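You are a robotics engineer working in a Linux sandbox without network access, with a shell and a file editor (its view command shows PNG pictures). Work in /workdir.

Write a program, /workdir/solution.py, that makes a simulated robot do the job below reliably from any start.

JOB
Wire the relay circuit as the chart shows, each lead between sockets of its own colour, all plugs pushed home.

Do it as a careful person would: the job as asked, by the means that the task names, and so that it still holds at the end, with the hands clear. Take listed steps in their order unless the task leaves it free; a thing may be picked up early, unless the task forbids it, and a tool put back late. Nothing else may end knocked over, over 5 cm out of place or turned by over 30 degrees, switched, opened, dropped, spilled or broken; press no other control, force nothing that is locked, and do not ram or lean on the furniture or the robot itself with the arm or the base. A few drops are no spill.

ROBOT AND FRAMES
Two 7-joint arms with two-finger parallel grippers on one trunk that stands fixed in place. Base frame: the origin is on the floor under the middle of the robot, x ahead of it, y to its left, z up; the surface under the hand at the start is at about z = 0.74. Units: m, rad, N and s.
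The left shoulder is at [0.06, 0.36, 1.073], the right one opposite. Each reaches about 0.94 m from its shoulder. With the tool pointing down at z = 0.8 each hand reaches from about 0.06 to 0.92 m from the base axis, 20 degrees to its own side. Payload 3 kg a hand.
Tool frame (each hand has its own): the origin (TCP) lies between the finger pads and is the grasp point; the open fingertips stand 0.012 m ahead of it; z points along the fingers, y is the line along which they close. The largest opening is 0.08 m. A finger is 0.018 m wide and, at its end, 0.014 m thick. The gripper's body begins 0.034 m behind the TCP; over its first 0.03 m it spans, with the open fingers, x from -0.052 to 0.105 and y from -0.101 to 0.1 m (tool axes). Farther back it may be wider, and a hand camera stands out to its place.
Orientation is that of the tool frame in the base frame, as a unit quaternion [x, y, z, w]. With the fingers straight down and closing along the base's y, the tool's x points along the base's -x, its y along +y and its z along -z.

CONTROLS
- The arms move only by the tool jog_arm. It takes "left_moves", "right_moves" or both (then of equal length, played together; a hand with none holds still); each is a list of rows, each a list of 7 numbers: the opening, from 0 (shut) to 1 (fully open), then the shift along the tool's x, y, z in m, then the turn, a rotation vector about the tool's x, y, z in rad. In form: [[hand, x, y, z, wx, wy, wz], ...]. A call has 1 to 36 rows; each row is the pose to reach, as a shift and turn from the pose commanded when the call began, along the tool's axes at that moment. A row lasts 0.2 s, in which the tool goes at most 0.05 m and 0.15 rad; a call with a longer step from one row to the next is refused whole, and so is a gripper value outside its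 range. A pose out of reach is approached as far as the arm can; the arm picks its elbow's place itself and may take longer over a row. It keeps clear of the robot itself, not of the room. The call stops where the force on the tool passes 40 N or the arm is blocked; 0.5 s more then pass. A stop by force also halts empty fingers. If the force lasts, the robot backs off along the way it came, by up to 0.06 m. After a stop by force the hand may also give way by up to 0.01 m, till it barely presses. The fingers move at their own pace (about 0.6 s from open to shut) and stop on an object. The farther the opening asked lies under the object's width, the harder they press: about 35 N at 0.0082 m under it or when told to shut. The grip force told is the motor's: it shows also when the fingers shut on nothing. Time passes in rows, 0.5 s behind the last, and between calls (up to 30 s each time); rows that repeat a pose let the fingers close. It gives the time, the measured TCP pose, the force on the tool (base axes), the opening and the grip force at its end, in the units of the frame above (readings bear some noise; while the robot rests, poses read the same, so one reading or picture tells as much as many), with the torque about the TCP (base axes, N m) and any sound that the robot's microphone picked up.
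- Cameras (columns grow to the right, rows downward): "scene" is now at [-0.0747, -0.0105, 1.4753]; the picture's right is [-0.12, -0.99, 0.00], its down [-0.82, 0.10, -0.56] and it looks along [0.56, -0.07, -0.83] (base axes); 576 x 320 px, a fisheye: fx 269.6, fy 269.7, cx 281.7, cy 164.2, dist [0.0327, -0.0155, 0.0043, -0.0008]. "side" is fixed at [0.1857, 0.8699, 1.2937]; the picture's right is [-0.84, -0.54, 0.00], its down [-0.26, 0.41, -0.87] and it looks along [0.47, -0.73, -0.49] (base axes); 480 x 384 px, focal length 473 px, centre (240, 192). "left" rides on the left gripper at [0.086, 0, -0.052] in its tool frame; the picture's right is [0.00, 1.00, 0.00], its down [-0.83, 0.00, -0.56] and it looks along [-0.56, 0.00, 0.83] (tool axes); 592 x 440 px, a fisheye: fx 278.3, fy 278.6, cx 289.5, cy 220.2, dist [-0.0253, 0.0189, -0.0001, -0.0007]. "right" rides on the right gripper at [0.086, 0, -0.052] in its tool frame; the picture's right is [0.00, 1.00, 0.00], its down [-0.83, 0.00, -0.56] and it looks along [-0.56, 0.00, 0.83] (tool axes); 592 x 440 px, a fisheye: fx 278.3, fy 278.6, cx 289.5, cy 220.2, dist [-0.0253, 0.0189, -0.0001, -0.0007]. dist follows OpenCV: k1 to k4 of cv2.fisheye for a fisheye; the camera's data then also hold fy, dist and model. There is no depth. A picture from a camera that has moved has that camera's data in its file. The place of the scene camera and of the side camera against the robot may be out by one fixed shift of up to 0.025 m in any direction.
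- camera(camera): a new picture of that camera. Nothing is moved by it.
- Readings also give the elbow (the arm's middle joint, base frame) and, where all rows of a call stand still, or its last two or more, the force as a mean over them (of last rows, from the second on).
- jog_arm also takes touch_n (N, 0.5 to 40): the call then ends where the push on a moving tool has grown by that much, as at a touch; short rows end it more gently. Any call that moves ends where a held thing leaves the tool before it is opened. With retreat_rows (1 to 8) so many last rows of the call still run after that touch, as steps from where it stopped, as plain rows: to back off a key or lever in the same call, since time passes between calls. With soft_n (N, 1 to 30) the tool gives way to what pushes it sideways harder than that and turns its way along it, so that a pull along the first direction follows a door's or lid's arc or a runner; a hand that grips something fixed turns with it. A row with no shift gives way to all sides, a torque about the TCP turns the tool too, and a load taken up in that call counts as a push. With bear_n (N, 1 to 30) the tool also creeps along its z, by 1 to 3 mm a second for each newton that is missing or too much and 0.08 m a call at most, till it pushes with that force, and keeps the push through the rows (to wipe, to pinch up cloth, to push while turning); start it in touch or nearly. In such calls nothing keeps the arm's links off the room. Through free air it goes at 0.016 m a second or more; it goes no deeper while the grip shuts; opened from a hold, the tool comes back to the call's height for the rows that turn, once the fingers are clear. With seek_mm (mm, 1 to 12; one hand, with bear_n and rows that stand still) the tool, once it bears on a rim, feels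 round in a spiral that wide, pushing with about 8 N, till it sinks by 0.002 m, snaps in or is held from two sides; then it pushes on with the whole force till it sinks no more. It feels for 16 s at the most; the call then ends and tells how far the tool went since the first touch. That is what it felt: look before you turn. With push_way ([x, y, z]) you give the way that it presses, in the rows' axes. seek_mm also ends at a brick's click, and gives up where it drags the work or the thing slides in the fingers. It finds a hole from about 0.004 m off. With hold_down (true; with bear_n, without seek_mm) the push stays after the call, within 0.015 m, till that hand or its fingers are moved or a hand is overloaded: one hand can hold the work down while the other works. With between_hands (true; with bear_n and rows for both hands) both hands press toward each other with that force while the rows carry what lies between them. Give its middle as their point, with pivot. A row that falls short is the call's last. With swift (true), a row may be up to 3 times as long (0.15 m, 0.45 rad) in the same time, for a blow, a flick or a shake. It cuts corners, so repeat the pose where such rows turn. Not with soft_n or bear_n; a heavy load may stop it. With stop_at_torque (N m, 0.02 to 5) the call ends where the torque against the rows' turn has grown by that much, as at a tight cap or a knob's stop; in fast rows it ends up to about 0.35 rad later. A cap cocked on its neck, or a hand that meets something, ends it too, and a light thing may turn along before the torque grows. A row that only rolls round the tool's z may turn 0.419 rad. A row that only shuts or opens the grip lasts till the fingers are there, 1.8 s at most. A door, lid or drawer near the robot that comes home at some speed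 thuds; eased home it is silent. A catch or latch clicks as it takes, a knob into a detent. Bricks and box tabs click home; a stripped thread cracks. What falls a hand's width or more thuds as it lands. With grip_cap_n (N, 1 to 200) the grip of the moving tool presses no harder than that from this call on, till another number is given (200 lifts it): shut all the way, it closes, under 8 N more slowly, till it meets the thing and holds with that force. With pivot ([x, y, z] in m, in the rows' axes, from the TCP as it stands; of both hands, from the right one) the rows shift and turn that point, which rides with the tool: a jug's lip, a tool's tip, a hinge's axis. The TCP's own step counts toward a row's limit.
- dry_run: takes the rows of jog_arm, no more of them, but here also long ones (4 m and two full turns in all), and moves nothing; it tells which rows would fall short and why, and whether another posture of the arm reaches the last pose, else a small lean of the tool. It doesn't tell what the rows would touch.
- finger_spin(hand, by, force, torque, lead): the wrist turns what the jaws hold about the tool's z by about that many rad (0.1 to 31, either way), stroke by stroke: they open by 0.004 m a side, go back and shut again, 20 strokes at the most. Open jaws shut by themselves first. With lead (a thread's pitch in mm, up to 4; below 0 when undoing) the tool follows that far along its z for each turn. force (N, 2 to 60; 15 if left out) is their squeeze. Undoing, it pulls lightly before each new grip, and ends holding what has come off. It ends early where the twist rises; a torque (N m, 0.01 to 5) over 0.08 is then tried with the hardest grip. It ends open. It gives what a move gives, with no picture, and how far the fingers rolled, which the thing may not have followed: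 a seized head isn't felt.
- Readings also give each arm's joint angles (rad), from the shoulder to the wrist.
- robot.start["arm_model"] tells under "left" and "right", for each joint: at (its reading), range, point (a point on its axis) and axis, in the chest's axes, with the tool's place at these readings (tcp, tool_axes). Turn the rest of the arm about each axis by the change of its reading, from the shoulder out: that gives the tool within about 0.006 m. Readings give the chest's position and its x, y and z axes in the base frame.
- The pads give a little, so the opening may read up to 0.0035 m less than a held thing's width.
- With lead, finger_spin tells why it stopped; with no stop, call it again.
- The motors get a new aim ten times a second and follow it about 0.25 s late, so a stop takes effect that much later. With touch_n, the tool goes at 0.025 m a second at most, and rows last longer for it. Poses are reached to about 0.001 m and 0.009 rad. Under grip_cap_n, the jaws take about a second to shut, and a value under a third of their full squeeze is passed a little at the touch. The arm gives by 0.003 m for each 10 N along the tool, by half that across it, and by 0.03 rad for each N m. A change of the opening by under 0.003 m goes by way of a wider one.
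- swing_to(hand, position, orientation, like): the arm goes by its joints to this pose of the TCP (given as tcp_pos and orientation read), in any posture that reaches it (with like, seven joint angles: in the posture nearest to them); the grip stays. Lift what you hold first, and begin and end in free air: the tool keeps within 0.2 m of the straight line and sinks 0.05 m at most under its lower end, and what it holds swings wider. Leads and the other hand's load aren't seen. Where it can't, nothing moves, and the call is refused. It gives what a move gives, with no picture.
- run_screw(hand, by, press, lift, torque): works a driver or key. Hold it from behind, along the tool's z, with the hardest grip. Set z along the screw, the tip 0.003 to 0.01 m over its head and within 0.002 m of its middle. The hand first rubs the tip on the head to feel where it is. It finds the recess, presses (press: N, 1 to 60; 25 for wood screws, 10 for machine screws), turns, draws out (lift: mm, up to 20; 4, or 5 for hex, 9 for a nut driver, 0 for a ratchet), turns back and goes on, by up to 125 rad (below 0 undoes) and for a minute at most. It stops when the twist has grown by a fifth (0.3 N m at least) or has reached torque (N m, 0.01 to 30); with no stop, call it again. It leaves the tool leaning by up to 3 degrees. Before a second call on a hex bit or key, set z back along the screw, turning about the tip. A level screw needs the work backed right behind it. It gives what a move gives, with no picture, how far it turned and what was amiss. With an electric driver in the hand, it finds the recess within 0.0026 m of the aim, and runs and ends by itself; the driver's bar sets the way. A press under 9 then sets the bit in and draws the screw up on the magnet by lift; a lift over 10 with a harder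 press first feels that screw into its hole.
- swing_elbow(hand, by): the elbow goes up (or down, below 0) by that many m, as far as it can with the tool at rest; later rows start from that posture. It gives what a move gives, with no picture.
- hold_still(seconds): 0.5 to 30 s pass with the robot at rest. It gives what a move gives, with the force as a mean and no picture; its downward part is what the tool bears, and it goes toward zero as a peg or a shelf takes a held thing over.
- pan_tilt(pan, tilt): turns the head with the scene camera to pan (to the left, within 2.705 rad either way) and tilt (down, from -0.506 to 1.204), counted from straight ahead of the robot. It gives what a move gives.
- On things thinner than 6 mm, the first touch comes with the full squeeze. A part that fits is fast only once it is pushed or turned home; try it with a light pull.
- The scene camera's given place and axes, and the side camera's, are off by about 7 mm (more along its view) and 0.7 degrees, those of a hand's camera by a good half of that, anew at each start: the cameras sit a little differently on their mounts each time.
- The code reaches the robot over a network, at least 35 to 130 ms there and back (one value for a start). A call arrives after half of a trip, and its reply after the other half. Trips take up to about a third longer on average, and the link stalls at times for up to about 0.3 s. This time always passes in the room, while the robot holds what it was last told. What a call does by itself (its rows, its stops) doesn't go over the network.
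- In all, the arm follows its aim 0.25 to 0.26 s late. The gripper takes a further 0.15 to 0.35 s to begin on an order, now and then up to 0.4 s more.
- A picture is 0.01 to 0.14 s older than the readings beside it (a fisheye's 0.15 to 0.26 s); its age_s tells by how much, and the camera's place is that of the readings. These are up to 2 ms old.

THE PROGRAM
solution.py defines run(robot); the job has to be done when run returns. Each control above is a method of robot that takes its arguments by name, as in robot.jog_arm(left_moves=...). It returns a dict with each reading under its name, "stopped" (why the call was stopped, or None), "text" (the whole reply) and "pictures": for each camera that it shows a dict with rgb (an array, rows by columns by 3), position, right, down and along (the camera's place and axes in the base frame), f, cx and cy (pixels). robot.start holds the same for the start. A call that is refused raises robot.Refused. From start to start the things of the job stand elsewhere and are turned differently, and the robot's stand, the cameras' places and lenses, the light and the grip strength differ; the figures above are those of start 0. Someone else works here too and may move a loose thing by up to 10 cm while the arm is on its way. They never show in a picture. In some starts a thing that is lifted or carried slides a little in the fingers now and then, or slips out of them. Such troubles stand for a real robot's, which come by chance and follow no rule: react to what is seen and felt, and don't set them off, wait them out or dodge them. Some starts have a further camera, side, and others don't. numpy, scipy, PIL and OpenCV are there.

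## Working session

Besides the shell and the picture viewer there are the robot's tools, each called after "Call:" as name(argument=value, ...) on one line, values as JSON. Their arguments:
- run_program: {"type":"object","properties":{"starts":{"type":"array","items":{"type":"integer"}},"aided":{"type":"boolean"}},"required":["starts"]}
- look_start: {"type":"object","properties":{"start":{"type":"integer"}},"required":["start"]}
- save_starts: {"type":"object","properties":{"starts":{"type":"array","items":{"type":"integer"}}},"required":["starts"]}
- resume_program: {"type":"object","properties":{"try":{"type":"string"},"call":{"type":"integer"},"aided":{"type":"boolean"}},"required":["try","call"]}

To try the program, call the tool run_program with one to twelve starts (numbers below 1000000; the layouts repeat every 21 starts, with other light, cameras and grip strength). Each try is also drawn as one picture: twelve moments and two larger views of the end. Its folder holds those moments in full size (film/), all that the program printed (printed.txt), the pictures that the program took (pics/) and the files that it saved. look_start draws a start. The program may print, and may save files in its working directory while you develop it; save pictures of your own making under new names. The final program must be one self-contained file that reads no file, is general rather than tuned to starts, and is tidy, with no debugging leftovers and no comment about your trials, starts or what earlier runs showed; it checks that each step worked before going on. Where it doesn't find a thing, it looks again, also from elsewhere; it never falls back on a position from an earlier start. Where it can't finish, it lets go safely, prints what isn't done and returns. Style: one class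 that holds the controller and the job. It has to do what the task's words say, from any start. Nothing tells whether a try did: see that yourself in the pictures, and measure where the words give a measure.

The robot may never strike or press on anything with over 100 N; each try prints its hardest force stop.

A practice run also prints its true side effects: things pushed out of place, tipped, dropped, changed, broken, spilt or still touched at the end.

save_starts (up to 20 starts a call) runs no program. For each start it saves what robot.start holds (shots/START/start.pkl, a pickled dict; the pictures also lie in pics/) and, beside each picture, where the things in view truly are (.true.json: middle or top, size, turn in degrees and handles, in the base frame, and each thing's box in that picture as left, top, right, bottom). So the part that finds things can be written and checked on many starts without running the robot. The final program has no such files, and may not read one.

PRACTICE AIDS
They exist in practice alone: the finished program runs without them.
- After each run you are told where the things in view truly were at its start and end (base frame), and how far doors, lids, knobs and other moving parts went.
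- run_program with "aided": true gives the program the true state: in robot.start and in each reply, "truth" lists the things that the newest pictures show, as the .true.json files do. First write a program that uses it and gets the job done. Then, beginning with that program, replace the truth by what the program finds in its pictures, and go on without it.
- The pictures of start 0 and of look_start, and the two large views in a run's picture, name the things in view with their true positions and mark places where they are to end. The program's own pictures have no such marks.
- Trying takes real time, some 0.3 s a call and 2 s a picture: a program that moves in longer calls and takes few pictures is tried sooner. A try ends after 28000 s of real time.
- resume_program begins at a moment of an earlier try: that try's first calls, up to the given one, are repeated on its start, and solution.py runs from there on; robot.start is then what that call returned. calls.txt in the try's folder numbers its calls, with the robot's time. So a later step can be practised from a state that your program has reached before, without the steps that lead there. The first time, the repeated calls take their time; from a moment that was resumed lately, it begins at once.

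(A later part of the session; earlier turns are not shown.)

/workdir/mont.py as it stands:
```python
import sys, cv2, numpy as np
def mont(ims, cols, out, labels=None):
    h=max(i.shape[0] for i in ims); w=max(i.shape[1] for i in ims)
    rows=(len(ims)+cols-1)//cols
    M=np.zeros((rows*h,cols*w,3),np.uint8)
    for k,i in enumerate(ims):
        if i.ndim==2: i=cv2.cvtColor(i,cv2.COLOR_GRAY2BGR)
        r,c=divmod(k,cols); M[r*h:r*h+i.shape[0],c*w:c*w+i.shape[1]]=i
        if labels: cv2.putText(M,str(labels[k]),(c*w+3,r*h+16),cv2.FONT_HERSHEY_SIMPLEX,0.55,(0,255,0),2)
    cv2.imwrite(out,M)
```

View /workdir/runs/010_start13/film.png

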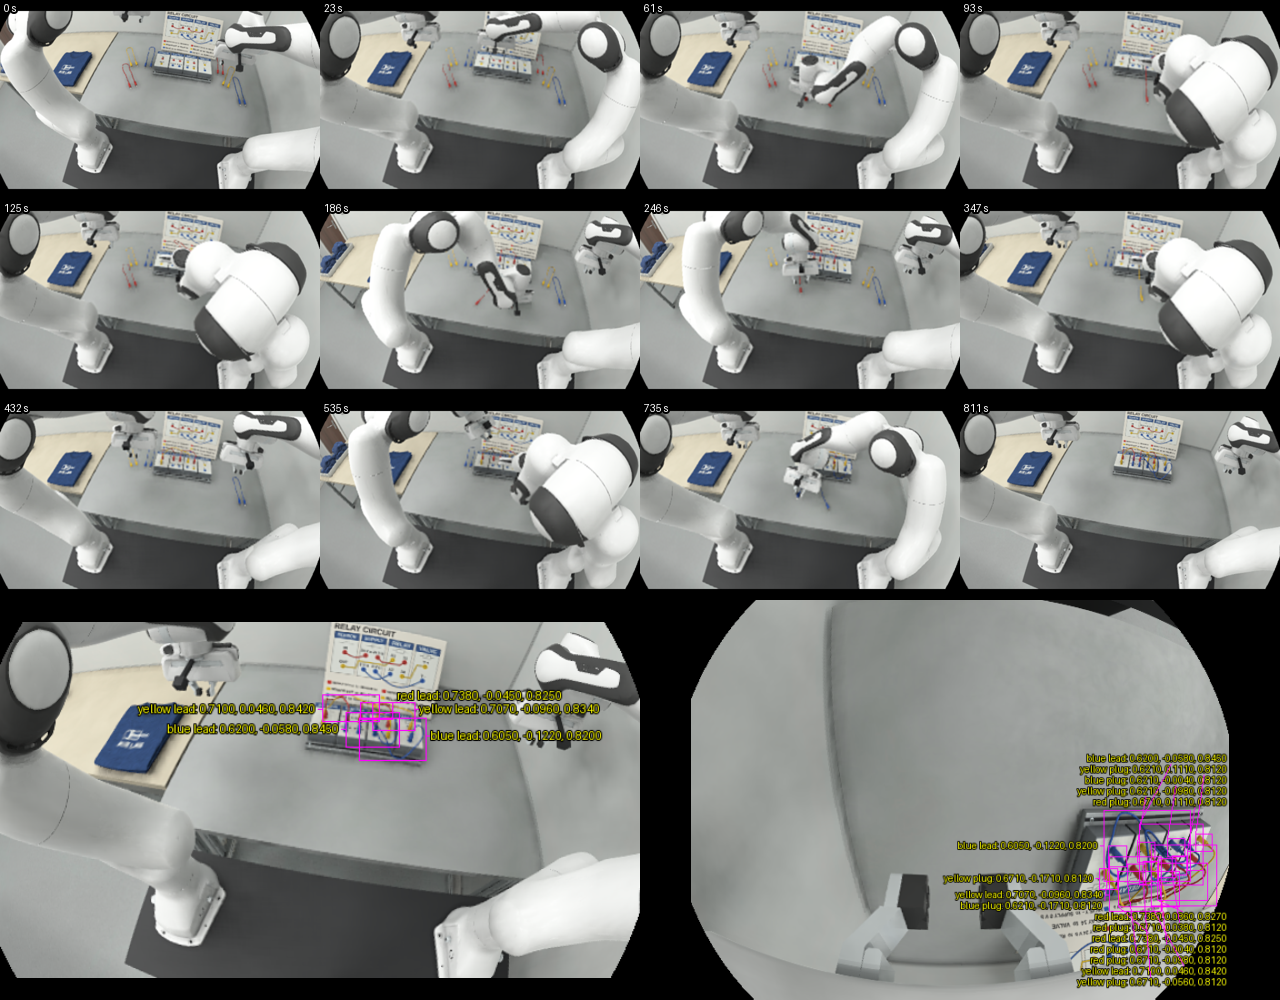

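```bash
cd /workdir; cat lg.sh sv.py; grep -h -E "FIT|DEPTH" runs/010_start*/log.txt | awk '{print}' | head -230 | cut -c1-90 | paste - - | head -120
```

```text
# lg.sh dir [grep pattern]
sed 's/stopped in row/SR/; s/; the commanded pose[^ ]* .* t / /; s/the commanded pose.*//; s/the force on the tool changed by as much as was asked/touch/; s/(the readings are.*//; s/ stops so far.*//; s/ real [0-9]*\/[0-9]*//; s/ (\(left\|right\) hand)//' $1/log.txt | cut -c1-${3:-200} | grep -E "${2:-.}"
import sys,pickle,re
from mont import *
# sv.py cols scale dir:selector ...   selector = python list of indices or regex on tag
cols=int(sys.argv[1]); sc=float(sys.argv[2]); ims=[];lab=[]
for a in sys.argv[3:]:
    d,sel=a.split(':'); S=pickle.load(open('runs/'+d+'/shots.pkl','rb'))
    idx=eval(sel) if sel[0] in '[r' and not sel.startswith('re') else [i for i,s in enumerate(S) if re.search(sel,s['tag'])]
    for i in idx:
        s=S[i]; im=np.ascontiguousarray(s['rgb'][:,:,::-1])
        if s['cam'] in('left','right'): im=cv2.rotate(im,cv2.ROTATE_180)
        ims.append(cv2.resize(im,None,fx=sc,fy=sc,interpolation=cv2.INTER_AREA if sc<1 else cv2.INTER_CUBIC)); lab.append(f"s{d.split('start')[1]} {i} {s['cam'][0]} {s['tag'][:18]}")
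mont(ims,cols,'v/a.png',lab)
FIT [0.0057 0.     0.0203] 37.162005942924914 [28, 14]	DEPTH -0.0007345806447626169 5.98 [0.0009 0.0001]
FIT [0.0052 0.     0.0203] 43.7956975750828 [29, 14]	DEPTH -0.0003616853917032259 5.48 [0.0012 0.0004]
FIT [0.008  0.     0.0206] 42.50359186270897 [26, 15]	DEPTH -0.0010044015867965994 5.43 [-0.0007 -0.    ]
FIT [0.0073 0.     0.0194] 45.29382167566604 [28, 14]	DEPTH -0.0009730373024663397 5.11 [-0.0005  0.0002]
FIT [ 0.0087 -0.      0.0218] 40.93245461767313 [26, 13]	DEPTH -0.0009022170102198634 5.54 [-0.0001  0.0006]
FIT [0.0044 0.     0.0191] 40.75502306247085 [24, 14]	DEPTH -0.0011552239938102948 6.87 [0.0008 0.0002]
FIT [0.0073 0.     0.0224] 37.65884017897844 [27, 16]	DEPTH -0.0006432952684605198 5.8 [0.0012 0.0002]
FIT [0.0059 0.     0.0208] 43.2548149630833 [28, 14]	DEPTH -0.0006169674502748412 5.99 [0.001  0.0003]
FIT [0.009 0.    0.023] 40.672361917731216 [27, 13]	DEPTH -0.00052244021700254 5.32 [0.0007 0.0001]
FIT [0.0091 0.     0.0237] 44.676175457384176 [29, 15]	DEPTH -0.0007502989577687913 5.31 [0.0004 0.0001]
FIT [0.0068 0.     0.0199] 41.58074914269241 [27, 7]	FIT [0.     0.     0.0123] 43.42784386106079 [11, 2]
FIT [0.0067 0.     0.0197] 41.021955202055416 [27, 9]	DEPTH -0.000884835522791394 6.05 [-0.      0.0005]
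FIT [0.0102 0.     0.0215] 47.41313909809273 [27, 15]	DEPTH -0.0011769898563311898 6.04 [-0.0002  0.0001]
FIT [0.0081 0.     0.0214] 38.77483118573005 [26, 14]	DEPTH -0.0013515186721722028 5.47 [0.0007 0.    ]
FIT [0.0063 0.     0.0203] 43.68730086990643 [29, 14]	DEPTH -0.0010032828732738919 5.58 [0.0012 0.    ]
FIT [ 0.0086 -0.      0.022 ] 42.63935001446627 [28, 10]	DEPTH -0.0016067330472496755 6.86 [ 0.0006 -0.0008]
FIT [ 0.0065 -0.      0.0196] 45.464618560614355 [28, 11]	DEPTH -0.0007855559422951242 5.61 [0.001  0.0002]
FIT [0.0079 0.     0.0215] 38.62622712307368 [27, 13]	DEPTH -0.000922987321198554 6.38 [ 0.0004 -0.0003]
FIT [0.0091 0.     0.0205] 47.808399657355544 [28, 11]	DEPTH -0.000792473531473048 5.65 [0.0004 0.0003]
FIT [0.008  0.     0.0214] 35.83522685176314 [26, 16]	DEPTH -0.000756583272821576 5.58 [ 0.0004 -0.0001]
FIT [0.007  0.     0.0211] 44.048292553304584 [28, 14]	DEPTH -0.0009557687598442666 5.32 [0.0008 0.0005]
FIT [0.0081 0.     0.021 ] 41.689225626710076 [28, 13]	DEPTH -0.001308349901653627 5.76 [0.0001 0.0002]
FIT [ 0.0088 -0.      0.0207] 45.397297527005364 [28, 16]	DEPTH -0.0012327411209813732 5.41 [-0.0002  0.0004]
FIT [0.0091 0.     0.0222] 41.1975129720382 [28, 12]	DEPTH -0.0011375285786929812 5.99 [0.0003 0.0005]
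FIT [0.0081 0.     0.0185] 49.064405765522785 [28, 4]	FIT [0.0083 0.     0.0181] 48.72291593701092 [24, 11]
DEPTH -0.0014820413977850722 5.4 [ 0.0003 -0.0001]	FIT [ 0.0093 -0.      0.0212] 45.20599916723651 [28, 13]
DEPTH -0.0011031480502290414 5.51 [-0.0001  0.0003]	FIT [0.0082 0.     0.0209] 45.33261014436238 [28, 13]
DEPTH -0.0012859599218945084 5.54 [0.0004 0.0001]	FIT [ 0.0078 -0.      0.0209] 40.61022787266367 [25, 14]
DEPTH -0.0008024147063564468 5.65 [0.0004 0.0001]	FIT [ 0.0035 -0.      0.0172] 43.63541896117545 [27, 11]
FIT [0.0105 0.     0.022 ] 47.151805805481786 [27, 5]	FIT [0.0087 0.     0.0213] 45.178200213817995 [26, 13]
DEPTH -0.0010185099903968764 5.57 [ 0.0006 -0.    ]	FIT [0.0082 0.     0.0212] 38.125432028808866 [26, 15]
DEPTH -0.001314683338168754 5.48 [ 0.0001 -0.0001]	FIT [ 0.0034 -0.      0.0151] 44.74117694844575 [28, 9]
FIT [0.0062 0.     0.018 ] 39.84943102122075 [26, 13]	FIT [0.0053 0.     0.0197] 41.91024849473552 [27, 11]
DEPTH -0.0010864537792601991 6.78 [0.0017 0.    ]	FIT [0.0089 0.     0.0189] 49.11209039801879 [16, 13]
DEPTH 0.00038894140703682467 5.8 [-0.0008 -0.0009]	FIT [0.0087 0.     0.0207] 42.281623177545924 [28, 16]
DEPTH -0.0010606671890254216 5.34 [-0.0003 -0.0001]	FIT [ 0.0069 -0.      0.0195] 43.50590703319601 [28, 13]
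DEPTH -0.001052727543750076 5.51 [-0.      0.0002]	FIT [ 0.0074 -0.      0.019 ] 41.73181059813064 [23, 13]
DEPTH -0.0007169825926577333 5.46 [ 0.0001 -0.0001]	FIT [0.0072 0.     0.0204] 42.149626250809206 [25, 16]
DEPTH -0.0008608168352839396 5.72 [0.0005 0.    ]	FIT [0.009  0.     0.0202] 41.70212487876302 [27, 16]
DEPTH -0.0010740609354683572 5.5 [-0.0007 -0.0003]	FIT [ 0.0073 -0.      0.0151] 51.975707536820245 [25, 3]
FIT [ 0.0074 -0.      0.0152] 51.162694733440624 [20, 3]	FIT [0.0065 0.     0.0152] 50.91466677137479 [27, 8]
FIT [ 0.0081 -0.      0.0239] 49.06067140124335 [30, 18]	DEPTH -0.0005187848641271531 7.45 [-0.0023 -0.0008]
FIT [0.0073 0.     0.019 ] 40.43513339309199 [26, 11]	DEPTH -0.0014057252570064405 5.18 [-0.0004 -0.0003]
FIT [0.0106 0.     0.0216] 44.281264098180614 [27, 16]	DEPTH -0.0012061555202919072 5.58 [-0.0004 -0.0001]
FIT [0.0102 0.     0.0213] 40.50158802752389 [26, 17]	DEPTH -0.0011194171612129988 5.88 [-0.001   0.0002]
FIT [ 0.0044 -0.      0.0194] 43.2540325672726 [21, 16]	DEPTH -0.0007458545928960003 6.49 [0.002 0.   ]
FIT [ 0.0083 -0.      0.02  ] 38.8584571876236 [27, 16]	DEPTH -0.0016413237514744106 5.56 [0.0001 0.0004]
FIT [ 0.0066 -0.      0.0185] 44.671317609076866 [28, 11]	DEPTH -0.0014285442270638438 5.44 [0.0004 0.0007]
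FIT [ 0.0078 -0.      0.0199] 39.048918665112616 [26, 13]	DEPTH -0.0005660496278203642 5.42 [0.0002 0.0007]
FIT [ 0.0036 -0.      0.0209] 38.421082677684716 [15, 14]	DEPTH 0.01050725716681844 7.56 [-0.0038 -0.0034]
DEPTH 0.009807257166818406 19.48 [-0.003  -0.0031]	DEPTH 0.0058072571668184025 23.37 [-0.0009 -0.0027]
FIT [0.0084 0.     0.0205] 40.418963257102845 [27, 15]	DEPTH -0.0011501836304051993 5.21 [ 0.0002 -0.0003]
FIT [0.0079 0.     0.019 ] 44.475065459888775 [27, 11]	DEPTH -0.0009941849703488659 5.31 [ 0.0002 -0.0005]
FIT [0.0093 0.     0.0207] 38.76185415383026 [26, 11]	DEPTH -0.0012054041756429656 5.76 [-0.0013 -0.0005]
FIT [ 0.0053 -0.      0.0156] 48.839842070050956 [26, 9]	FIT [0.0106 0.     0.0211] 46.502908745760095 [27, 11]
DEPTH -0.0020382102571754324 5.67 [-0.0015 -0.0003]	FIT [0.0088 0.     0.021 ] 44.680430176893346 [28, 14]
DEPTH -0.0010781834680708702 5.6 [-0.0002 -0.0001]	FIT [0.0087 0.     0.0173] 49.15995425515958 [26, 14]
DEPTH -0.0004053458512668362 5.62 [-0.0002 -0.0005]	FIT [0.0084 0.     0.0205] 42.140709144127015 [28, 15]
DEPTH -0.0009791910304994822 5.17 [ 0.0004 -0.0002]	FIT [0.0094 0.     0.0191] 48.464791556447345 [27, 15]
DEPTH -0.0011159757303341733 5.6 [ 0.0002 -0.0004]	FIT [0.0094 0.     0.0215] 44.61791805287718 [26, 16]
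DEPTH -0.0013316889574456203 5.08 [ 0.0001 -0.0004]	FIT [0.0086 0.     0.0204] 44.643058627472044 [28, 12]
DEPTH -0.0009811451122558879 5.63 [-0.0004 -0.0006]	FIT [0.0088 0.     0.0205] 41.055022991733594 [27, 12]
DEPTH -0.001123093585001067 5.47 [-0.0003 -0.0002]	FIT [0.0088 0.     0.0203] 44.72327839821686 [27, 15]
DEPTH -0.0011131663590653318 5.7 [-0.0004 -0.0004]	FIT [0.0077 0.     0.021 ] 38.503295015148716 [27, 13]
DEPTH -0.0011239434529856096 6.61 [ 0.001  -0.0005]	FIT [0.0043 0.     0.0185] 42.682361314950654 [27, 17]
DEPTH -0.0006497942996095407 6.17 [ 0.0013 -0.0004]	FIT [0.0081 0.     0.0219] 35.86291547108597 [26, 16]
DEPTH -0.0003921244958489112 5.99 [ 0.0013 -0.0002]	FIT [0.001  0.     0.0149] 45.67227162525434 [26, 10]
FIT [0.0091 0.     0.0219] 44.7280599411676 [28, 16]	DEPTH -0.000868709162303527 5.68 [ 0.0001 -0.0003]
FIT [0.0069 0.     0.0216] 38.77360385562511 [27, 21]	DEPTH -0.0009928930082585552 5.93 [ 0.0015 -0.0002]
FIT [0.0059 0.     0.019 ] 46.334231081340114 [28, 10]	DEPTH -0.0008488217994001568 5.53 [ 0.0002 -0.0006]
FIT [0.009  0.     0.0227] 43.75230522286933 [29, 15]	DEPTH -0.001279276647114469 5.15 [ 0.0009 -0.0004]
FIT [0.0075 0.     0.0213] 44.413477750457936 [28, 16]	DEPTH -0.0007439559619933922 5.54 [ 0.0012 -0.0006]
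FIT [0.0081 0.     0.0221] 44.10391837234093 [28, 16]	DEPTH -0.0008181819311249283 5.14 [ 0.001  -0.0008]
FIT [0.0082 0.     0.0221] 44.16344027793181 [28, 13]	DEPTH -0.001196316511673623 6.11 [0.0009 0.    ]
FIT [0.0079 0.     0.0215] 44.8078343275849 [28, 12]	DEPTH -0.000772533455063229 5.35 [ 0.0008 -0.0003]
FIT [0.0074 0.     0.0214] 41.52785774274923 [28, 14]	DEPTH -0.0007772109380760339 5.64 [ 0.001  -0.0007]
FIT [0.0069 0.     0.018 ] 48.577017965752766 [27, 8]	DEPTH -0.0012014865829459431 5.45 [ 0.0011 -0.0007]
```

```bash
cd /workdir && cat > sb.sh <<'E'
# sb.sh dir before : context before each setback
sh lg.sh $1 . ${3:-175} | grep -v "shot " | grep -B${2:-6} -E "^[A-Z][A-Z]+ .* to .*:|Traceback" | sed 's/^   //'
E
sh sb.sh runs/010_start2 7 | head -130
```

```text
[53] lay_out t=86.0 L11 [0.5058, 0.2226, 1.2094] F[-0.7, -0.5, -0.8] op11.9 elb0.4 q[0.7, -0.3, -0.4, -0.1, 1.4]  
[54] lay_out t=90.1 L18 [0.2493, 0.5324, 1.2017] F[-0.28, -0.06, -0.6] op11.9 elb0.46 q[0.3, -1.2, -0.5, -0.5, 1.8]  
[55] lay_out t=91.8 L5 [0.2487, 0.5288, 1.1448] F[0.08, 0.06, -0.54] op11.9 elb0.46 q[0.2, -1.3, -0.6, -0.6, 1.7]  
[56] set_down t=96.7 L16 [0.3516, 0.4186, 0.7734] F[-0.8, 0.5, 0.3] op11.9 elb0.46 q[2.3, -0.3, -2.8, -1.2, 0.1]  
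[57] touch_down t=99.1 L14 [0.3518, 0.4192, 0.7523] F[0.4, -0.3, 1.8] op11.9 elb0.51 q[2.1, -0.4, -2.6, -1.6, 0.2] SR 9: touch; 
[58] grip t=100.2 L1 [0.3518, 0.4191, 0.7523] F[-0.54, 0.42, 0.66] op20.7 elb0.51 q[2.1, -0.4, -2.6, -1.6, 0.2]  
[59] set_down t=101.2 L2 [0.3518, 0.4195, 0.788] F[0.7, -0.9, 0.5] op20.7 elb0.47 q[1.8, -0.3, -2.3, -1.2, 0.2]   left hand out of reach, approached as far as the arm can:r
RELAY 11 to SUPPLY 24V b: the left hand didn't get through: out of reach
--
[224] push_home t=396.8 L3 [0.6562, 0.1574, 0.8304] F[0.47, -0.08, 7.56] op11.7 elb0.09 q[1.3, 1.0, -0.9, 2.0, 0.2]   the left tool went since the first touch:[-0.0039, -0.
DEPTH 0.01050725716681844 7.56 [-0.0038 -0.0034]
[225] push_home t=398.7 L7 [0.657, 0.1577, 0.8297] F[3.88, -2.29, 19.48] op11.7 elb0.09 q[1.3, 1.0, -0.9, 2.0, 0.2]  
DEPTH 0.009807257166818406 19.48 [-0.003  -0.0031]
[226] push_home t=400.7 L7 [0.6591, 0.1581, 0.8257] F[11.85, -4.19, 23.37] op11.7 elb0.09 q[1.3, 1.0, -0.9, 2.0, 0.2]  
DEPTH 0.0058072571668184025 23.37 [-0.0009 -0.0027]
[227] push_home t=402.6 L7 [0.6574, 0.1593, 0.8153] F[4.53, -0.12, 13.29] op11.6 elb0.09 q[1.3, 1.0, -0.9, 2.0, 0.2]  
SUPPLY 24V a to SENSOR IN: the plug didn't go home in SENSOR IN
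--
[280] lay_out t=486.4 L10 [0.6606, 0.0888, 1.2094] F[0.0, -0.2, -1.4] op11.9 elb0.32 q[-0.0, -0.0, 0.5, -0.5, 0.6]  
[281] lay_out t=490.8 L19 [0.2888, 0.1059, 1.2006] F[0.02, 0.14, -0.06] op11.9 elb0.33 q[0.1, -0.3, 0.4, 0.5, 2.1]  
[282] lay_out t=492.3 L5 [0.2855, 0.1075, 1.1453] F[0.37, -0.5, -0.73] op11.9 elb0.33 q[0.1, -0.3, 0.4, 0.5, 2.0]  
[283] set_down t=496.2 L17 [0.3902, -0.0517, 0.7747] F[0.8, 0.2, -0.2] op11.8 elb0.25 q[0.3, 0.8, 0.5, 0.3, 1.0]  
[284] touch_down t=498.8 L14 [0.3899, -0.0537, 0.7553] F[-0.6, 0.4, -0.2] op11.8 elb0.25 q[0.3, 0.8, 0.4, 0.3, 1.0] SR 10: touch; 
[285] grip t=499.9 L1 [0.3899, -0.0537, 0.7553] F[-0.3, 0.06, -0.01] op20.9 elb0.25 q[0.3, 0.8, 0.4, 0.3, 1.0]  
[286] set_down t=500.9 L2 [0.3902, -0.0529, 0.8065] F[0.4, -0.2, 0.1] op20.9 elb0.25 q[0.3, 0.7, 0.5, 0.4, 1.1]  
SUPPLY 24V a to SENSOR IN: the lead's free plug couldn't be had
--
[329] touch_down t=586.4 R13 [0.3833, -0.0531, 0.7524] F[0.7, -0.5, 0.6] op12.0 elb-0.06 q[2.2, 1.4, -1.2, 1.7, 1.2] SR 9: touch; 
[330] grip t=587.7 R1 [0.3833, -0.053, 0.7524] F[0.28, 0.04, 0.14] op20.9 elb-0.06 q[2.2, 1.4, -1.2, 1.7, 1.2]  
[331] set_down t=588.7 R2 [0.3827, -0.0521, 0.8033] F[0.6, -0.5, -0.3] op20.9 elb-0.07 q[2.3, 1.4, -1.4, 1.6, 1.3]  
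[332] swing t=590.2 R5 [0.3816, -0.0527, 0.9996] F[-0.1, 0.3, -0.7] op20.9 elb-0.1 q[2.4, 1.3, -1.9, 1.2, 1.5]  
[333] swing t=594.9 R0 [0.4663, -0.401, 1.041] F[0.3, 1.0, -1.0] op20.9 elb-0.37 q[-0.0, -0.3, -0.1, -0.0, 1.2]  
[334] swing t=598.4 L11 [0.42, 0.0309, 1.0024] F[0.2, 0.5, -1.7] op20.9 elb0.31 q[0.1, 0.1, 0.6, 0.2, 1.2]  
[335] look_from t=600.3 L3 [0.4189, 0.0268, 1.0008] F[-0.03, -0.21, -0.17] op20.9 elb0.31 q[0.1, 0.1, 0.6, 0.2, 1.2]  
SUPPLY 24V a to SENSOR IN: the lead doesn't lie alone in front of the board
--
[357] touch_down t=641.2 R14 [0.3552, -0.3811, 0.7524] F[-0.3, -0.1, 0.3] op12.4 elb-0.36 q[-0.1, 0.3, 0.3, 0.9, -0.1] SR 9: touch; 
[358] grip t=642.3 R1 [0.3553, -0.3811, 0.7525] F[-0.32, 0.12, 0.17] op21.1 elb-0.36 q[-0.1, 0.3, 0.3, 0.9, -0.1]  
[359] set_down t=643.5 R2 [0.3558, -0.3827, 0.8019] F[0.9, -0.4, -0.9] op21.1 elb-0.35 q[0.5, 0.1, -0.5, 0.3, 0.1]  
[360] look_from t=646.9 L11 [0.4198, 0.2604, 1.0321] F[-0.1, 0.21, -0.2] op20.9 elb0.34 q[-0.1, -0.2, 0.3, 0.2, 1.4] R11 [0.4216, -0.2193, 1.0344] F[-0.02, 0.5, 0.6] op21.1
[363] look_from t=649.1 L7 [0.5724, 0.3789, 1.022] F[0.71, 0.39, 0.09] op20.9 elb0.37 q[-0.2, 0.1, 0.2, -0.0, 1.2] R7 [0.5716, -0.3396, 1.0222] F[0.79, -0.21, -0.01] op21.1
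[366] swing t=651.3 L4 [0.4645, 0.4402, 1.0374] F[0.4, 0.4, 0.1] op20.9 elb0.35 q[-0.3, -0.3, 0.1, -0.0, 1.2]  
[367] look_closely t=654.8 R14 [0.3827, -0.3986, 0.9604] F[0.0, -0.6, -0.1] op50.3 elb-0.47 q[0.5, -0.6, -0.7, -0.5, 0.9] SR 9: the arm was blocked; 
SUPPLY 24V a to SENSOR IN: the right hand didn't get through: SR 9: the arm was blocked; 
--
[376] look_closely t=666.9 R14 [0.3686, -0.4031, 0.8212] F[0.22, -0.24, -0.56] op50.3 elb-0.39 q[0.7, -0.0, -0.9, -0.2, 0.2]   hardest press of base, trunk or arm so far:36
[378] pick t=669.0 R3 [0.3661, -0.4017, 0.778] F[0.0, -0.6, 0.2] op26.1 elb-0.31 q[0.5, 0.2, -0.4, 1.0, 0.1]   hardest press of base, trunk or arm so far:36 N
[379] settle t=669.7 R1 [0.368, -0.4007, 0.7768] F[0.5, -0.2, 0.4] op26.1 elb-0.32 q[0.5, 0.2, -0.4, 1.0, 0.1]   hardest press of base, trunk or arm so far:36 N
[380] touch_down t=672.1 R15 [0.3685, -0.4002, 0.7526] F[0.0, -0.6, -0.6] op26.1 elb-0.32 q[0.3, 0.4, -0.2, 1.3, 0.1] SR 9: touch; 
[381] grip t=673.3 R1 [0.3685, -0.4002, 0.7526] F[0.25, 0.07, -0.29] op11.8 elb-0.32 q[0.3, 0.4, -0.2, 1.3, 0.1]   hardest press of base, trunk or arm so far:36 N
[382] pick t=674.6 R3 [0.3679, -0.3996, 0.813] F[-1.0, 0.0, -1.4] op11.8 elb-0.36 q[0.9, 0.0, -1.0, 0.1, 0.1]   hardest press of base, trunk or arm so far:36 N
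[383] lay_out t=677.4 R11 [0.3699, -0.4007, 0.905] F[1.4, -0.3, 0.0] op12.1 elb-0.47 q[0.5, -0.5, -0.8, -0.7, 0.7] SR 5: the arm was blocked; 
SUPPLY 24V a to SENSOR IN: the right hand didn't get through: SR 5: the arm was blocked; 
--
[407] lay_out t=718.8 L5 [0.2814, 0.106, 1.146] F[0.34, -0.23, -0.67] op12.0 elb0.38 q[0.3, -0.8, 0.4, 0.3, 1.4]   hardest press of base, trunk or arm so far:36 N
[408] set_down t=722.7 L17 [0.3871, -0.0518, 0.7746] F[-1.3, -0.4, -0.4] op12.0 elb0.23 q[0.4, 0.6, 0.4, -0.5, 0.4]   hardest press of base, trunk or arm so far:36 N
[409] touch_down t=724.5 L14 [0.3869, -0.0524, 0.7562] F[-0.9, 0.2, 0.6] op12.0 elb0.22 q[0.5, 0.6, 0.4, -0.6, 0.4] SR 6: touch; 
[410] grip t=725.6 L1 [0.3869, -0.0523, 0.7562] F[0.29, 0.02, 0.36] op21.1 elb0.22 q[0.5, 0.6, 0.4, -0.6, 0.4]   hardest press of base, trunk or arm so far:36 N
[411] set_down t=726.6 L2 [0.387, -0.0508, 0.8046] F[-0.2, 0.4, -1.0] op21.1 elb0.24 q[0.4, 0.5, 0.4, -0.5, 0.5]   hardest press of base, trunk or arm so far:36 N
[412] swing t=728.7 L8 [0.4185, 0.0258, 1.0021] F[-0.6, 0.5, 0.1] op21.1 elb0.3 q[0.1, 0.1, 0.6, 0.2, 1.2]   hardest press of base, trunk or arm so far:36 N
[413] look_from t=729.9 L3 [0.42, 0.0275, 1.0005] F[-0.11, 0.1, 0.0] op21.1 elb0.31 q[0.1, 0.1, 0.6, 0.2, 1.2]   hardest press of base, trunk or arm so far:36 N
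SUPPLY 24V a to SENSOR IN: the lead doesn't lie alone in front of the board
--
[444] swing t=778.2 L4 [0.4649, 0.4377, 1.0407] F[0.8, 0.3, -0.7] op21.1 elb0.35 q[-0.3, -0.3, 0.1, -0.0, 1.2]   hardest press of base, trunk or arm so far:36 N
[445] look_closely t=781.4 R12 [0.3562, -0.3832, 0.8242] F[0.69, 0.09, -0.5] op49.6 elb-0.39 q[0.6, -0.1, -0.7, -0.3, 0.2]   hardest press of base, trunk or arm so far:36 N
[447] pick t=783.5 R3 [0.3594, -0.3838, 0.776] F[0.0, -0.6, -0.5] op25.8 elb-0.32 q[0.4, 0.2, -0.3, 1.0, 0.1]   hardest press of base, trunk or arm so far:36 N
[448] touch_down t=786.1 R15 [0.3604, -0.3832, 0.7524] F[-1.0, -0.6, 1.1] op25.8 elb-0.32 q[0.2, 0.3, -0.0, 1.3, 0.0] SR 10: touch; 
[449] grip t=787.4 R1 [0.3605, -0.3832, 0.7525] F[0.35, 0.21, 0.23] op11.9 elb-0.32 q[0.2, 0.3, -0.0, 1.3, 0.0]   hardest press of base, trunk or arm so far:36 N
[450] pick t=788.9 R4 [0.3598, -0.3832, 0.8137] F[-0.4, 0.0, -0.7] op11.9 elb-0.37 q[0.9, -0.0, -1.0, -0.1, 0.1]   hardest press of base, trunk or arm so far:36 N
[451] lay_out t=790.8 R11 [0.3609, -0.3832, 0.9465] F[-0.8, -0.4, 1.0] op11.9 elb-0.48 q[0.5, -0.7, -0.7, -0.6, 0.8] SR 6: the arm was blocked (forearm on something outside
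SUPPLY 24V a to SENSOR IN: the right hand didn't get through: SR 6: the arm was blocked (forearm on something outside); 
[452] recover t=792.6 R4 [0.3604, -0.3835, 0.9526] F[0.3, 0.6, -0.3] op11.9 elb-0.47 q[0.4, -0.7, -0.6, -0.5, 0.9] SR 3: the arm was blocked (forearm on something outside) 
curred:
Traceback (most recent call last):
```

View /workdir/runs/010_start2/film.png

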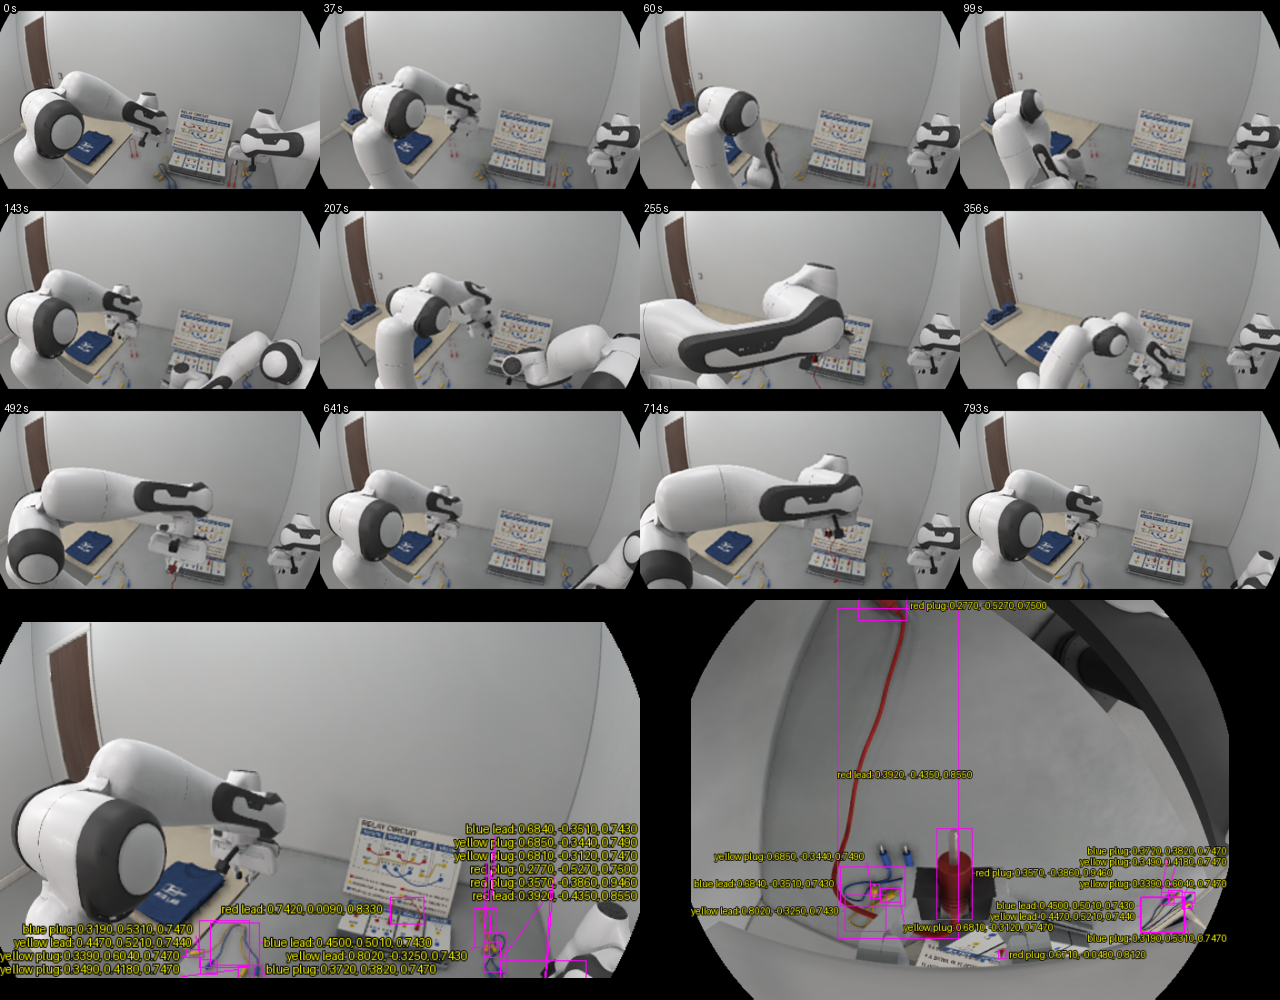

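```bash
cd /workdir && sed -i 's/s\/ stops so far.\*\/\//s\/ stops so far.*\/\/; s\/hardest press of base, trunk or arm so far\/HP\//' lg.sh; for s in 0 5 7 14; do echo == $s; sh sb.sh runs/010_start$s 4 165| head -48; done
```

```text
== 0
[26] look_closely t=41.1 R10 [0.5081, -0.1673, 0.82] F[0.64, 0.26, -0.47] op50.0 elb-0.32 q[0.1, 0.3, 0.3, -0.2, 0.4]  
[28] pick t=42.9 R3 [0.5113, -0.1618, 0.7762] F[0.1, -0.3, 0.1] op26.0 elb-0.31 q[0.1, 0.5, 0.2, -0.3, 0.3]  
[29] touch_down t=45.6 R15 [0.5122, -0.1599, 0.7524] F[-0.3, 0.7, 0.1] op26.0 elb-0.31 q[0.2, 0.5, 0.2, -0.3, 0.3] SR 11: touch; 
[30] grip t=46.5 R1 [0.5125, -0.1601, 0.7532] F[-0.64, 0.13, 1.31] op23.1 elb-0.31 q[0.2, 0.5, 0.2, -0.3, 0.3] SR 1: the force on the tool passed its limit at 40 
RELAY 11 to SUPPLY 24V b: the fingers didn't close on the plug
== 5
[147] look_from t=259.1 R20 [0.6171, -0.0625, 1.0113] F[-0.02, 0.06, 0.25] op20.7 elb-0.24 q[0.9, 0.5, -0.7, 1.0, 1.4]  
FIT [ 0.0053 -0.      0.0156] 48.839842070050956 [26, 9]
[150] swing t=260.7 R1 [0.6171, -0.0627, 1.0113] F[0.05, 0.41, 0.13] op20.7 elb-0.24 q[0.9, 0.5, -0.7, 1.0, 1.4]  
[151] swing t=264.2 R0 [0.4651, -0.4494, 1.0399] F[-0.5, -0.5, 0.9] op20.7 elb-0.37 q[-0.1, -0.3, -0.1, -0.1, 1.2]  
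SUPPLY 24V a to SENSOR IN: the plug sits badly in the fingers
--
[193] swing t=333.3 R4 [0.4648, -0.4486, 1.0399] F[-0.1, 0.1, -0.2] op20.7 elb-0.37 q[-0.1, -0.3, -0.1, -0.1, 1.2]  
[194] look_closely t=337.4 L15 [0.4689, 0.2504, 0.8218] F[0.51, -0.08, -0.52] op49.6 elb0.32 q[0.3, 0.2, -0.1, 0.0, 0.3]  
[196] pick t=339.3 L3 [0.4693, 0.2546, 0.7773] F[0.5, 0.4, 0.5] op11.5 elb0.31 q[0.3, 0.3, -0.1, 0.1, 0.2]  
[197] touch_down t=341.0 L15 [0.4702, 0.2549, 0.7605] F[0.6, 0.5, 0.3] op11.5 elb0.3 q[0.3, 0.4, -0.1, 0.1, 0.2] SR 6: touch; 
RELAY A1 to SENSOR OUT: the fingers met something above the bench
== 7
[28] pick t=42.4 L3 [0.4851, 0.1423, 0.7782] F[1.2, 0.5, -0.4] op26.1 elb0.32 q[0.0, 0.4, 0.3, -0.5, 0.3]  
[29] settle t=43.1 L1 [0.4843, 0.1411, 0.7772] F[0.5, 0.3, -0.6] op26.1 elb0.32 q[0.1, 0.4, 0.3, -0.5, 0.3]  
[30] touch_down t=45.7 L15 [0.4838, 0.1392, 0.7524] F[0.2, -1.4, 0.3] op26.1 elb0.31 q[0.1, 0.5, 0.3, -0.5, 0.3] SR 10: touch; 
[31] grip t=46.7 L1 [0.4834, 0.1393, 0.7531] F[-0.58, 1.01, 1.7] op21.9 elb0.31 q[0.1, 0.5, 0.3, -0.5, 0.3] SR 1: the force on the tool passed its limit at 40 N 
RELAY 11 to SUPPLY 24V b: the fingers didn't close on the plug
--
[73] grip t=120.2 R1 [0.387, 0.0428, 0.7525] F[-0.5, -0.42, 0.78] op20.7 elb-0.25 q[0.3, 0.6, 0.5, -0.7, 0.4]  
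[74] set_down t=121.1 R2 [0.3867, 0.0422, 0.8015] F[-0.1, -0.3, 1.0] op20.7 elb-0.26 q[0.3, 0.5, 0.6, -0.6, 0.5]  
[75] swing t=123.4 R8 [0.4212, -0.0384, 1.0014] F[-0.1, 0.7, -0.2] op20.7 elb-0.31 q[-0.1, 0.1, 0.8, 0.2, 1.2]  
[76] look_from t=124.6 R3 [0.42, -0.0371, 1.0011] F[-0.24, 0.19, 0.24] op20.7 elb-0.31 q[-0.1, 0.1, 0.8, 0.2, 1.2]  
RELAY 11 to SUPPLY 24V b: the lead doesn't lie alone in front of the board
--
[82] look_from t=133.3 L7 [0.5711, 0.3303, 1.0212] F[0.65, 0.12, -0.16] op20.5 elb0.36 q[0.1, 0.1, -0.1, 0.0, 1.2] R7 [0.5737, -0.3912, 1.0222] F[0.46, -0.51, -0.
[85] swing t=136.1 L4 [0.4669, 0.3895, 1.0394] F[0.0, -0.8, -0.3] op20.5 elb0.37 q[0.1, -0.3, -0.1, -0.0, 1.2]  
dry: right hand would fall short: row 26, 27, 28, 29 (row 26: joint 7 at its end (1 is at the shoulder); short by 0.001 m and 0.384 rad; another posture of
[86] look_closely t=142.1 R23 [0.5078, -0.2011, 0.8197] F[0.44, 0.28, -0.63] op49.9 elb-0.14 q[-1.6, -0.6, 2.1, 1.0, 0.7]  
RELAY 11 to SUPPLY 24V b: a plug can't be gripped where it was seen
--
[93] look_from t=151.4 L7 [0.5746, 0.332, 1.0252] F[0.29, 0.53, -0.22] op20.5 elb0.35 q[0.1, 0.1, -0.0, 0.0, 1.2] R7 [0.5725, -0.3916, 1.0209] F[0.86, -0.04, -0.3
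[96] swing t=154.0 L4 [0.4663, 0.3897, 1.039] F[-0.4, 0.3, -0.5] op20.5 elb0.37 q[0.0, -0.3, -0.1, -0.0, 1.2]  
dry: right hand would fall short: row 26, 27, 28, 29 (row 26: joint 7 at its end (1 is at the shoulder); short by 0.0 m and 0.367 rad; another posture of t
[97] look_closely t=161.4 R23 [0.5073, -0.2009, 0.8244] F[0.36, -0.01, -0.92] op49.9 elb-0.07 q[1.7, 1.0, -1.3, 1.3, 1.0]  
RELAY 11 to SUPPLY 24V b: a plug can't be gripped where it was seen
--
[104] look_from t=171.4 L7 [0.5708, 0.3283, 1.0251] F[0.7, 0.42, 0.0] op20.5 elb0.36 q[0.1, 0.1, -0.0, 0.0, 1.2] R7 [0.572, -0.3864, 1.0229] F[0.66, -0.6, 0.38] o
[107] swing t=174.0 L4 [0.4681, 0.3906, 1.039] F[0.7, 0.4, 0.2] op20.5 elb0.37 q[0.0, -0.3, -0.1, -0.0, 1.2]  
dry: right hand would fall short: row 26, 27, 28, 29 (row 26: joint 7 at its end (1 is at the shoulder); short by 0.001 m and 0.384 rad; another posture of
[108] look_closely t=181.4 R23 [0.5055, -0.2006, 0.8232] F[-0.09, 0.05, -0.82] op49.9 elb-0.06 q[1.7, 1.0, -1.3, 1.3, 1.0]  
RELAY 11 to SUPPLY 24V b: a plug can't be gripped where it was seen
--
dry: right hand would fall short: row 26, 27, 28, 29 (row 26: joint 7 at its end (1 is at the shoulder); short by 0.0 m and 0.401 rad; another posture of t
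dry: right hand would fall short: row 26, 27, 28, 29, 30 (row 26: joint 2, 7 at its end (1 is at the shoulder); short by 0.002 m and 0.454 rad; another pos
dry: right hand would fall short: row 26, 27, 28, 29 (row 26: joint 7 at its end (1 is at the shoulder); short by 0.001 m and 0.384 rad; another posture of
[119] look_closely t=200.8 R23 [0.5118, -0.1906, 0.8246] F[0.28, -0.16, -0.26] op49.9 elb-0.33 q[-0.0, 0.3, 0.4, 0.5, 0.1]  
RELAY 11 to SUPPLY 24V b: a plug can't be gripped where it was seen
== 14
[189] measure_grip t=298.7 L14 [0.6326, 0.161, 0.9197] F[0.8, 0.7, 0.1] op11.9 elb0.15 q[1.4, 0.7, -1.2, -0.8, -0.4]  
[190] look_from t=303.3 R20 [0.7184, -0.0124, 1.012] F[0.02, 0.4, 0.57] op20.3 elb-0.29 q[0.2, 0.8, 0.2, 0.6, 1.3]  
FIT [ 0.0035 -0.      0.0172] 43.63541896117545 [27, 11]
[193] swing t=308.1 R18 [0.5652, -0.402, 1.0397] F[-0.5, -0.7, -0.7] op20.3 elb-0.36 q[0.2, 0.0, -0.3, -0.0, 1.2]  
SUPPLY 24V a to SENSOR IN: the plug sits badly in the fingers
--
[290] measure_grip t=467.0 R14 [0.6352, 0.1608, 0.9207] F[0.5, 0.0, -0.3] op12.0 elb-0.12 q[1.2, 0.8, -0.6, -0.6, 0.4]  
[291] look_from t=471.6 L20 [0.7152, 0.3363, 1.0114] F[0.35, -0.07, 0.16] op21.4 elb0.4 q[-0.1, 0.6, 0.0, 0.6, 1.6]  
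FIT [ 0.0034 -0.      0.0151] 44.74117694844575 [28, 9]
[294] swing t=476.4 L18 [0.5649, 0.4383, 1.0412] F[0.2, -0.2, 0.0] op21.4 elb0.37 q[0.0, 0.0, -0.2, -0.0, 1.2]  
RELAY A1 to SENSOR OUT: the plug sits badly in the fingers
--
[312] look_from t=511.7 L20 [0.7154, 0.3344, 1.0114] F[-0.07, -0.16, 0.05] op21.4 elb0.4 q[-0.2, 0.6, 0.0, 0.6, 1.6]  
FIT [0.0062 0.     0.018 ] 39.84943102122075 [26, 13]
[315] swing t=516.5 L18 [0.5655, 0.4415, 1.0402] F[0.1, 0.0, 0.3] op21.4 elb0.37 q[0.0, 0.0, -0.2, -0.0, 1.2]  
[316] plug_in t=519.0 R21 [0.7854, 0.1608, 1.0517] F[-1.4, -0.1, -0.3] op11.9 elb-0.15 q[0.7, 1.2, -0.2, -0.2, 1.0]   right hand out of reach, approached as far a
RELAY A1 to SENSOR OUT: the right hand didn't get through: out of reach
[317] recover t=520.2 R4 [0.7832, 0.161, 1.0666] F[0.2, -0.4, -0.5] op11.9 elb-0.15 q[0.8, 1.2, -0.3, -0.2, 1.0]   right hand out of reach, approached as far as t
ck: the right hand didn't get through: out of reach
During handling of the above exception, another exception occurred:
Traceback (most recent call last):
```

```bash
cd /workdir && sh lg.sh runs/010_start7 "shot" | tail -32 | awk '{printf "%s %s %s %s; ", $1,$3,$4,$5}'; python3 sv.py 3 0.8 "010_start7:[10,11,14,15,17,18,19,20,21,22,23,24]"
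```

```text
[27] 12 left look_closely/pick_any; [35] 13 left look_from/fetch; [36] 14 right look_from/fetch; [38] 15 left look_from/fetch; [39] 16 right look_from/fetch; [42] 17 left look_closely/pick_any; [55] 18 left look_from/fetch; [56] 19 right look_from/fetch; [58] 20 left look_from/fetch; [59] 21 right look_from/fetch; [62] 22 right look_closely/pick_any; [77] 23 right look_from/connect; [80] 24 left look_from/fetch; [81] 25 right look_from/fetch; [83] 26 left look_from/fetch; [84] 27 right look_from/fetch; [87] 28 right look_closely/pick_any; [91] 29 left look_from/fetch; [92] 30 right look_from/fetch; [94] 31 left look_from/fetch; [95] 32 right look_from/fetch; [98] 33 right look_closely/pick_any; [102] 34 left look_from/fetch; [103] 35 right look_from/fetch; [105] 36 left look_from/fetch; [106] 37 right look_from/fetch; [109] 38 right look_closely/pick_any; [113] 39 left look_from/fetch; [114] 40 right look_from/fetch; [116] 41 left look_from/fetch; [117] 42 right look_from/fetch; [120] 43 right look_closely/pick_any; 
```

```bash
cd /workdir && python3 sv.py 3 0.8 "010_start7:[12,19,21,22,23,25,28,33,43]"
```

```text
(no output)
```

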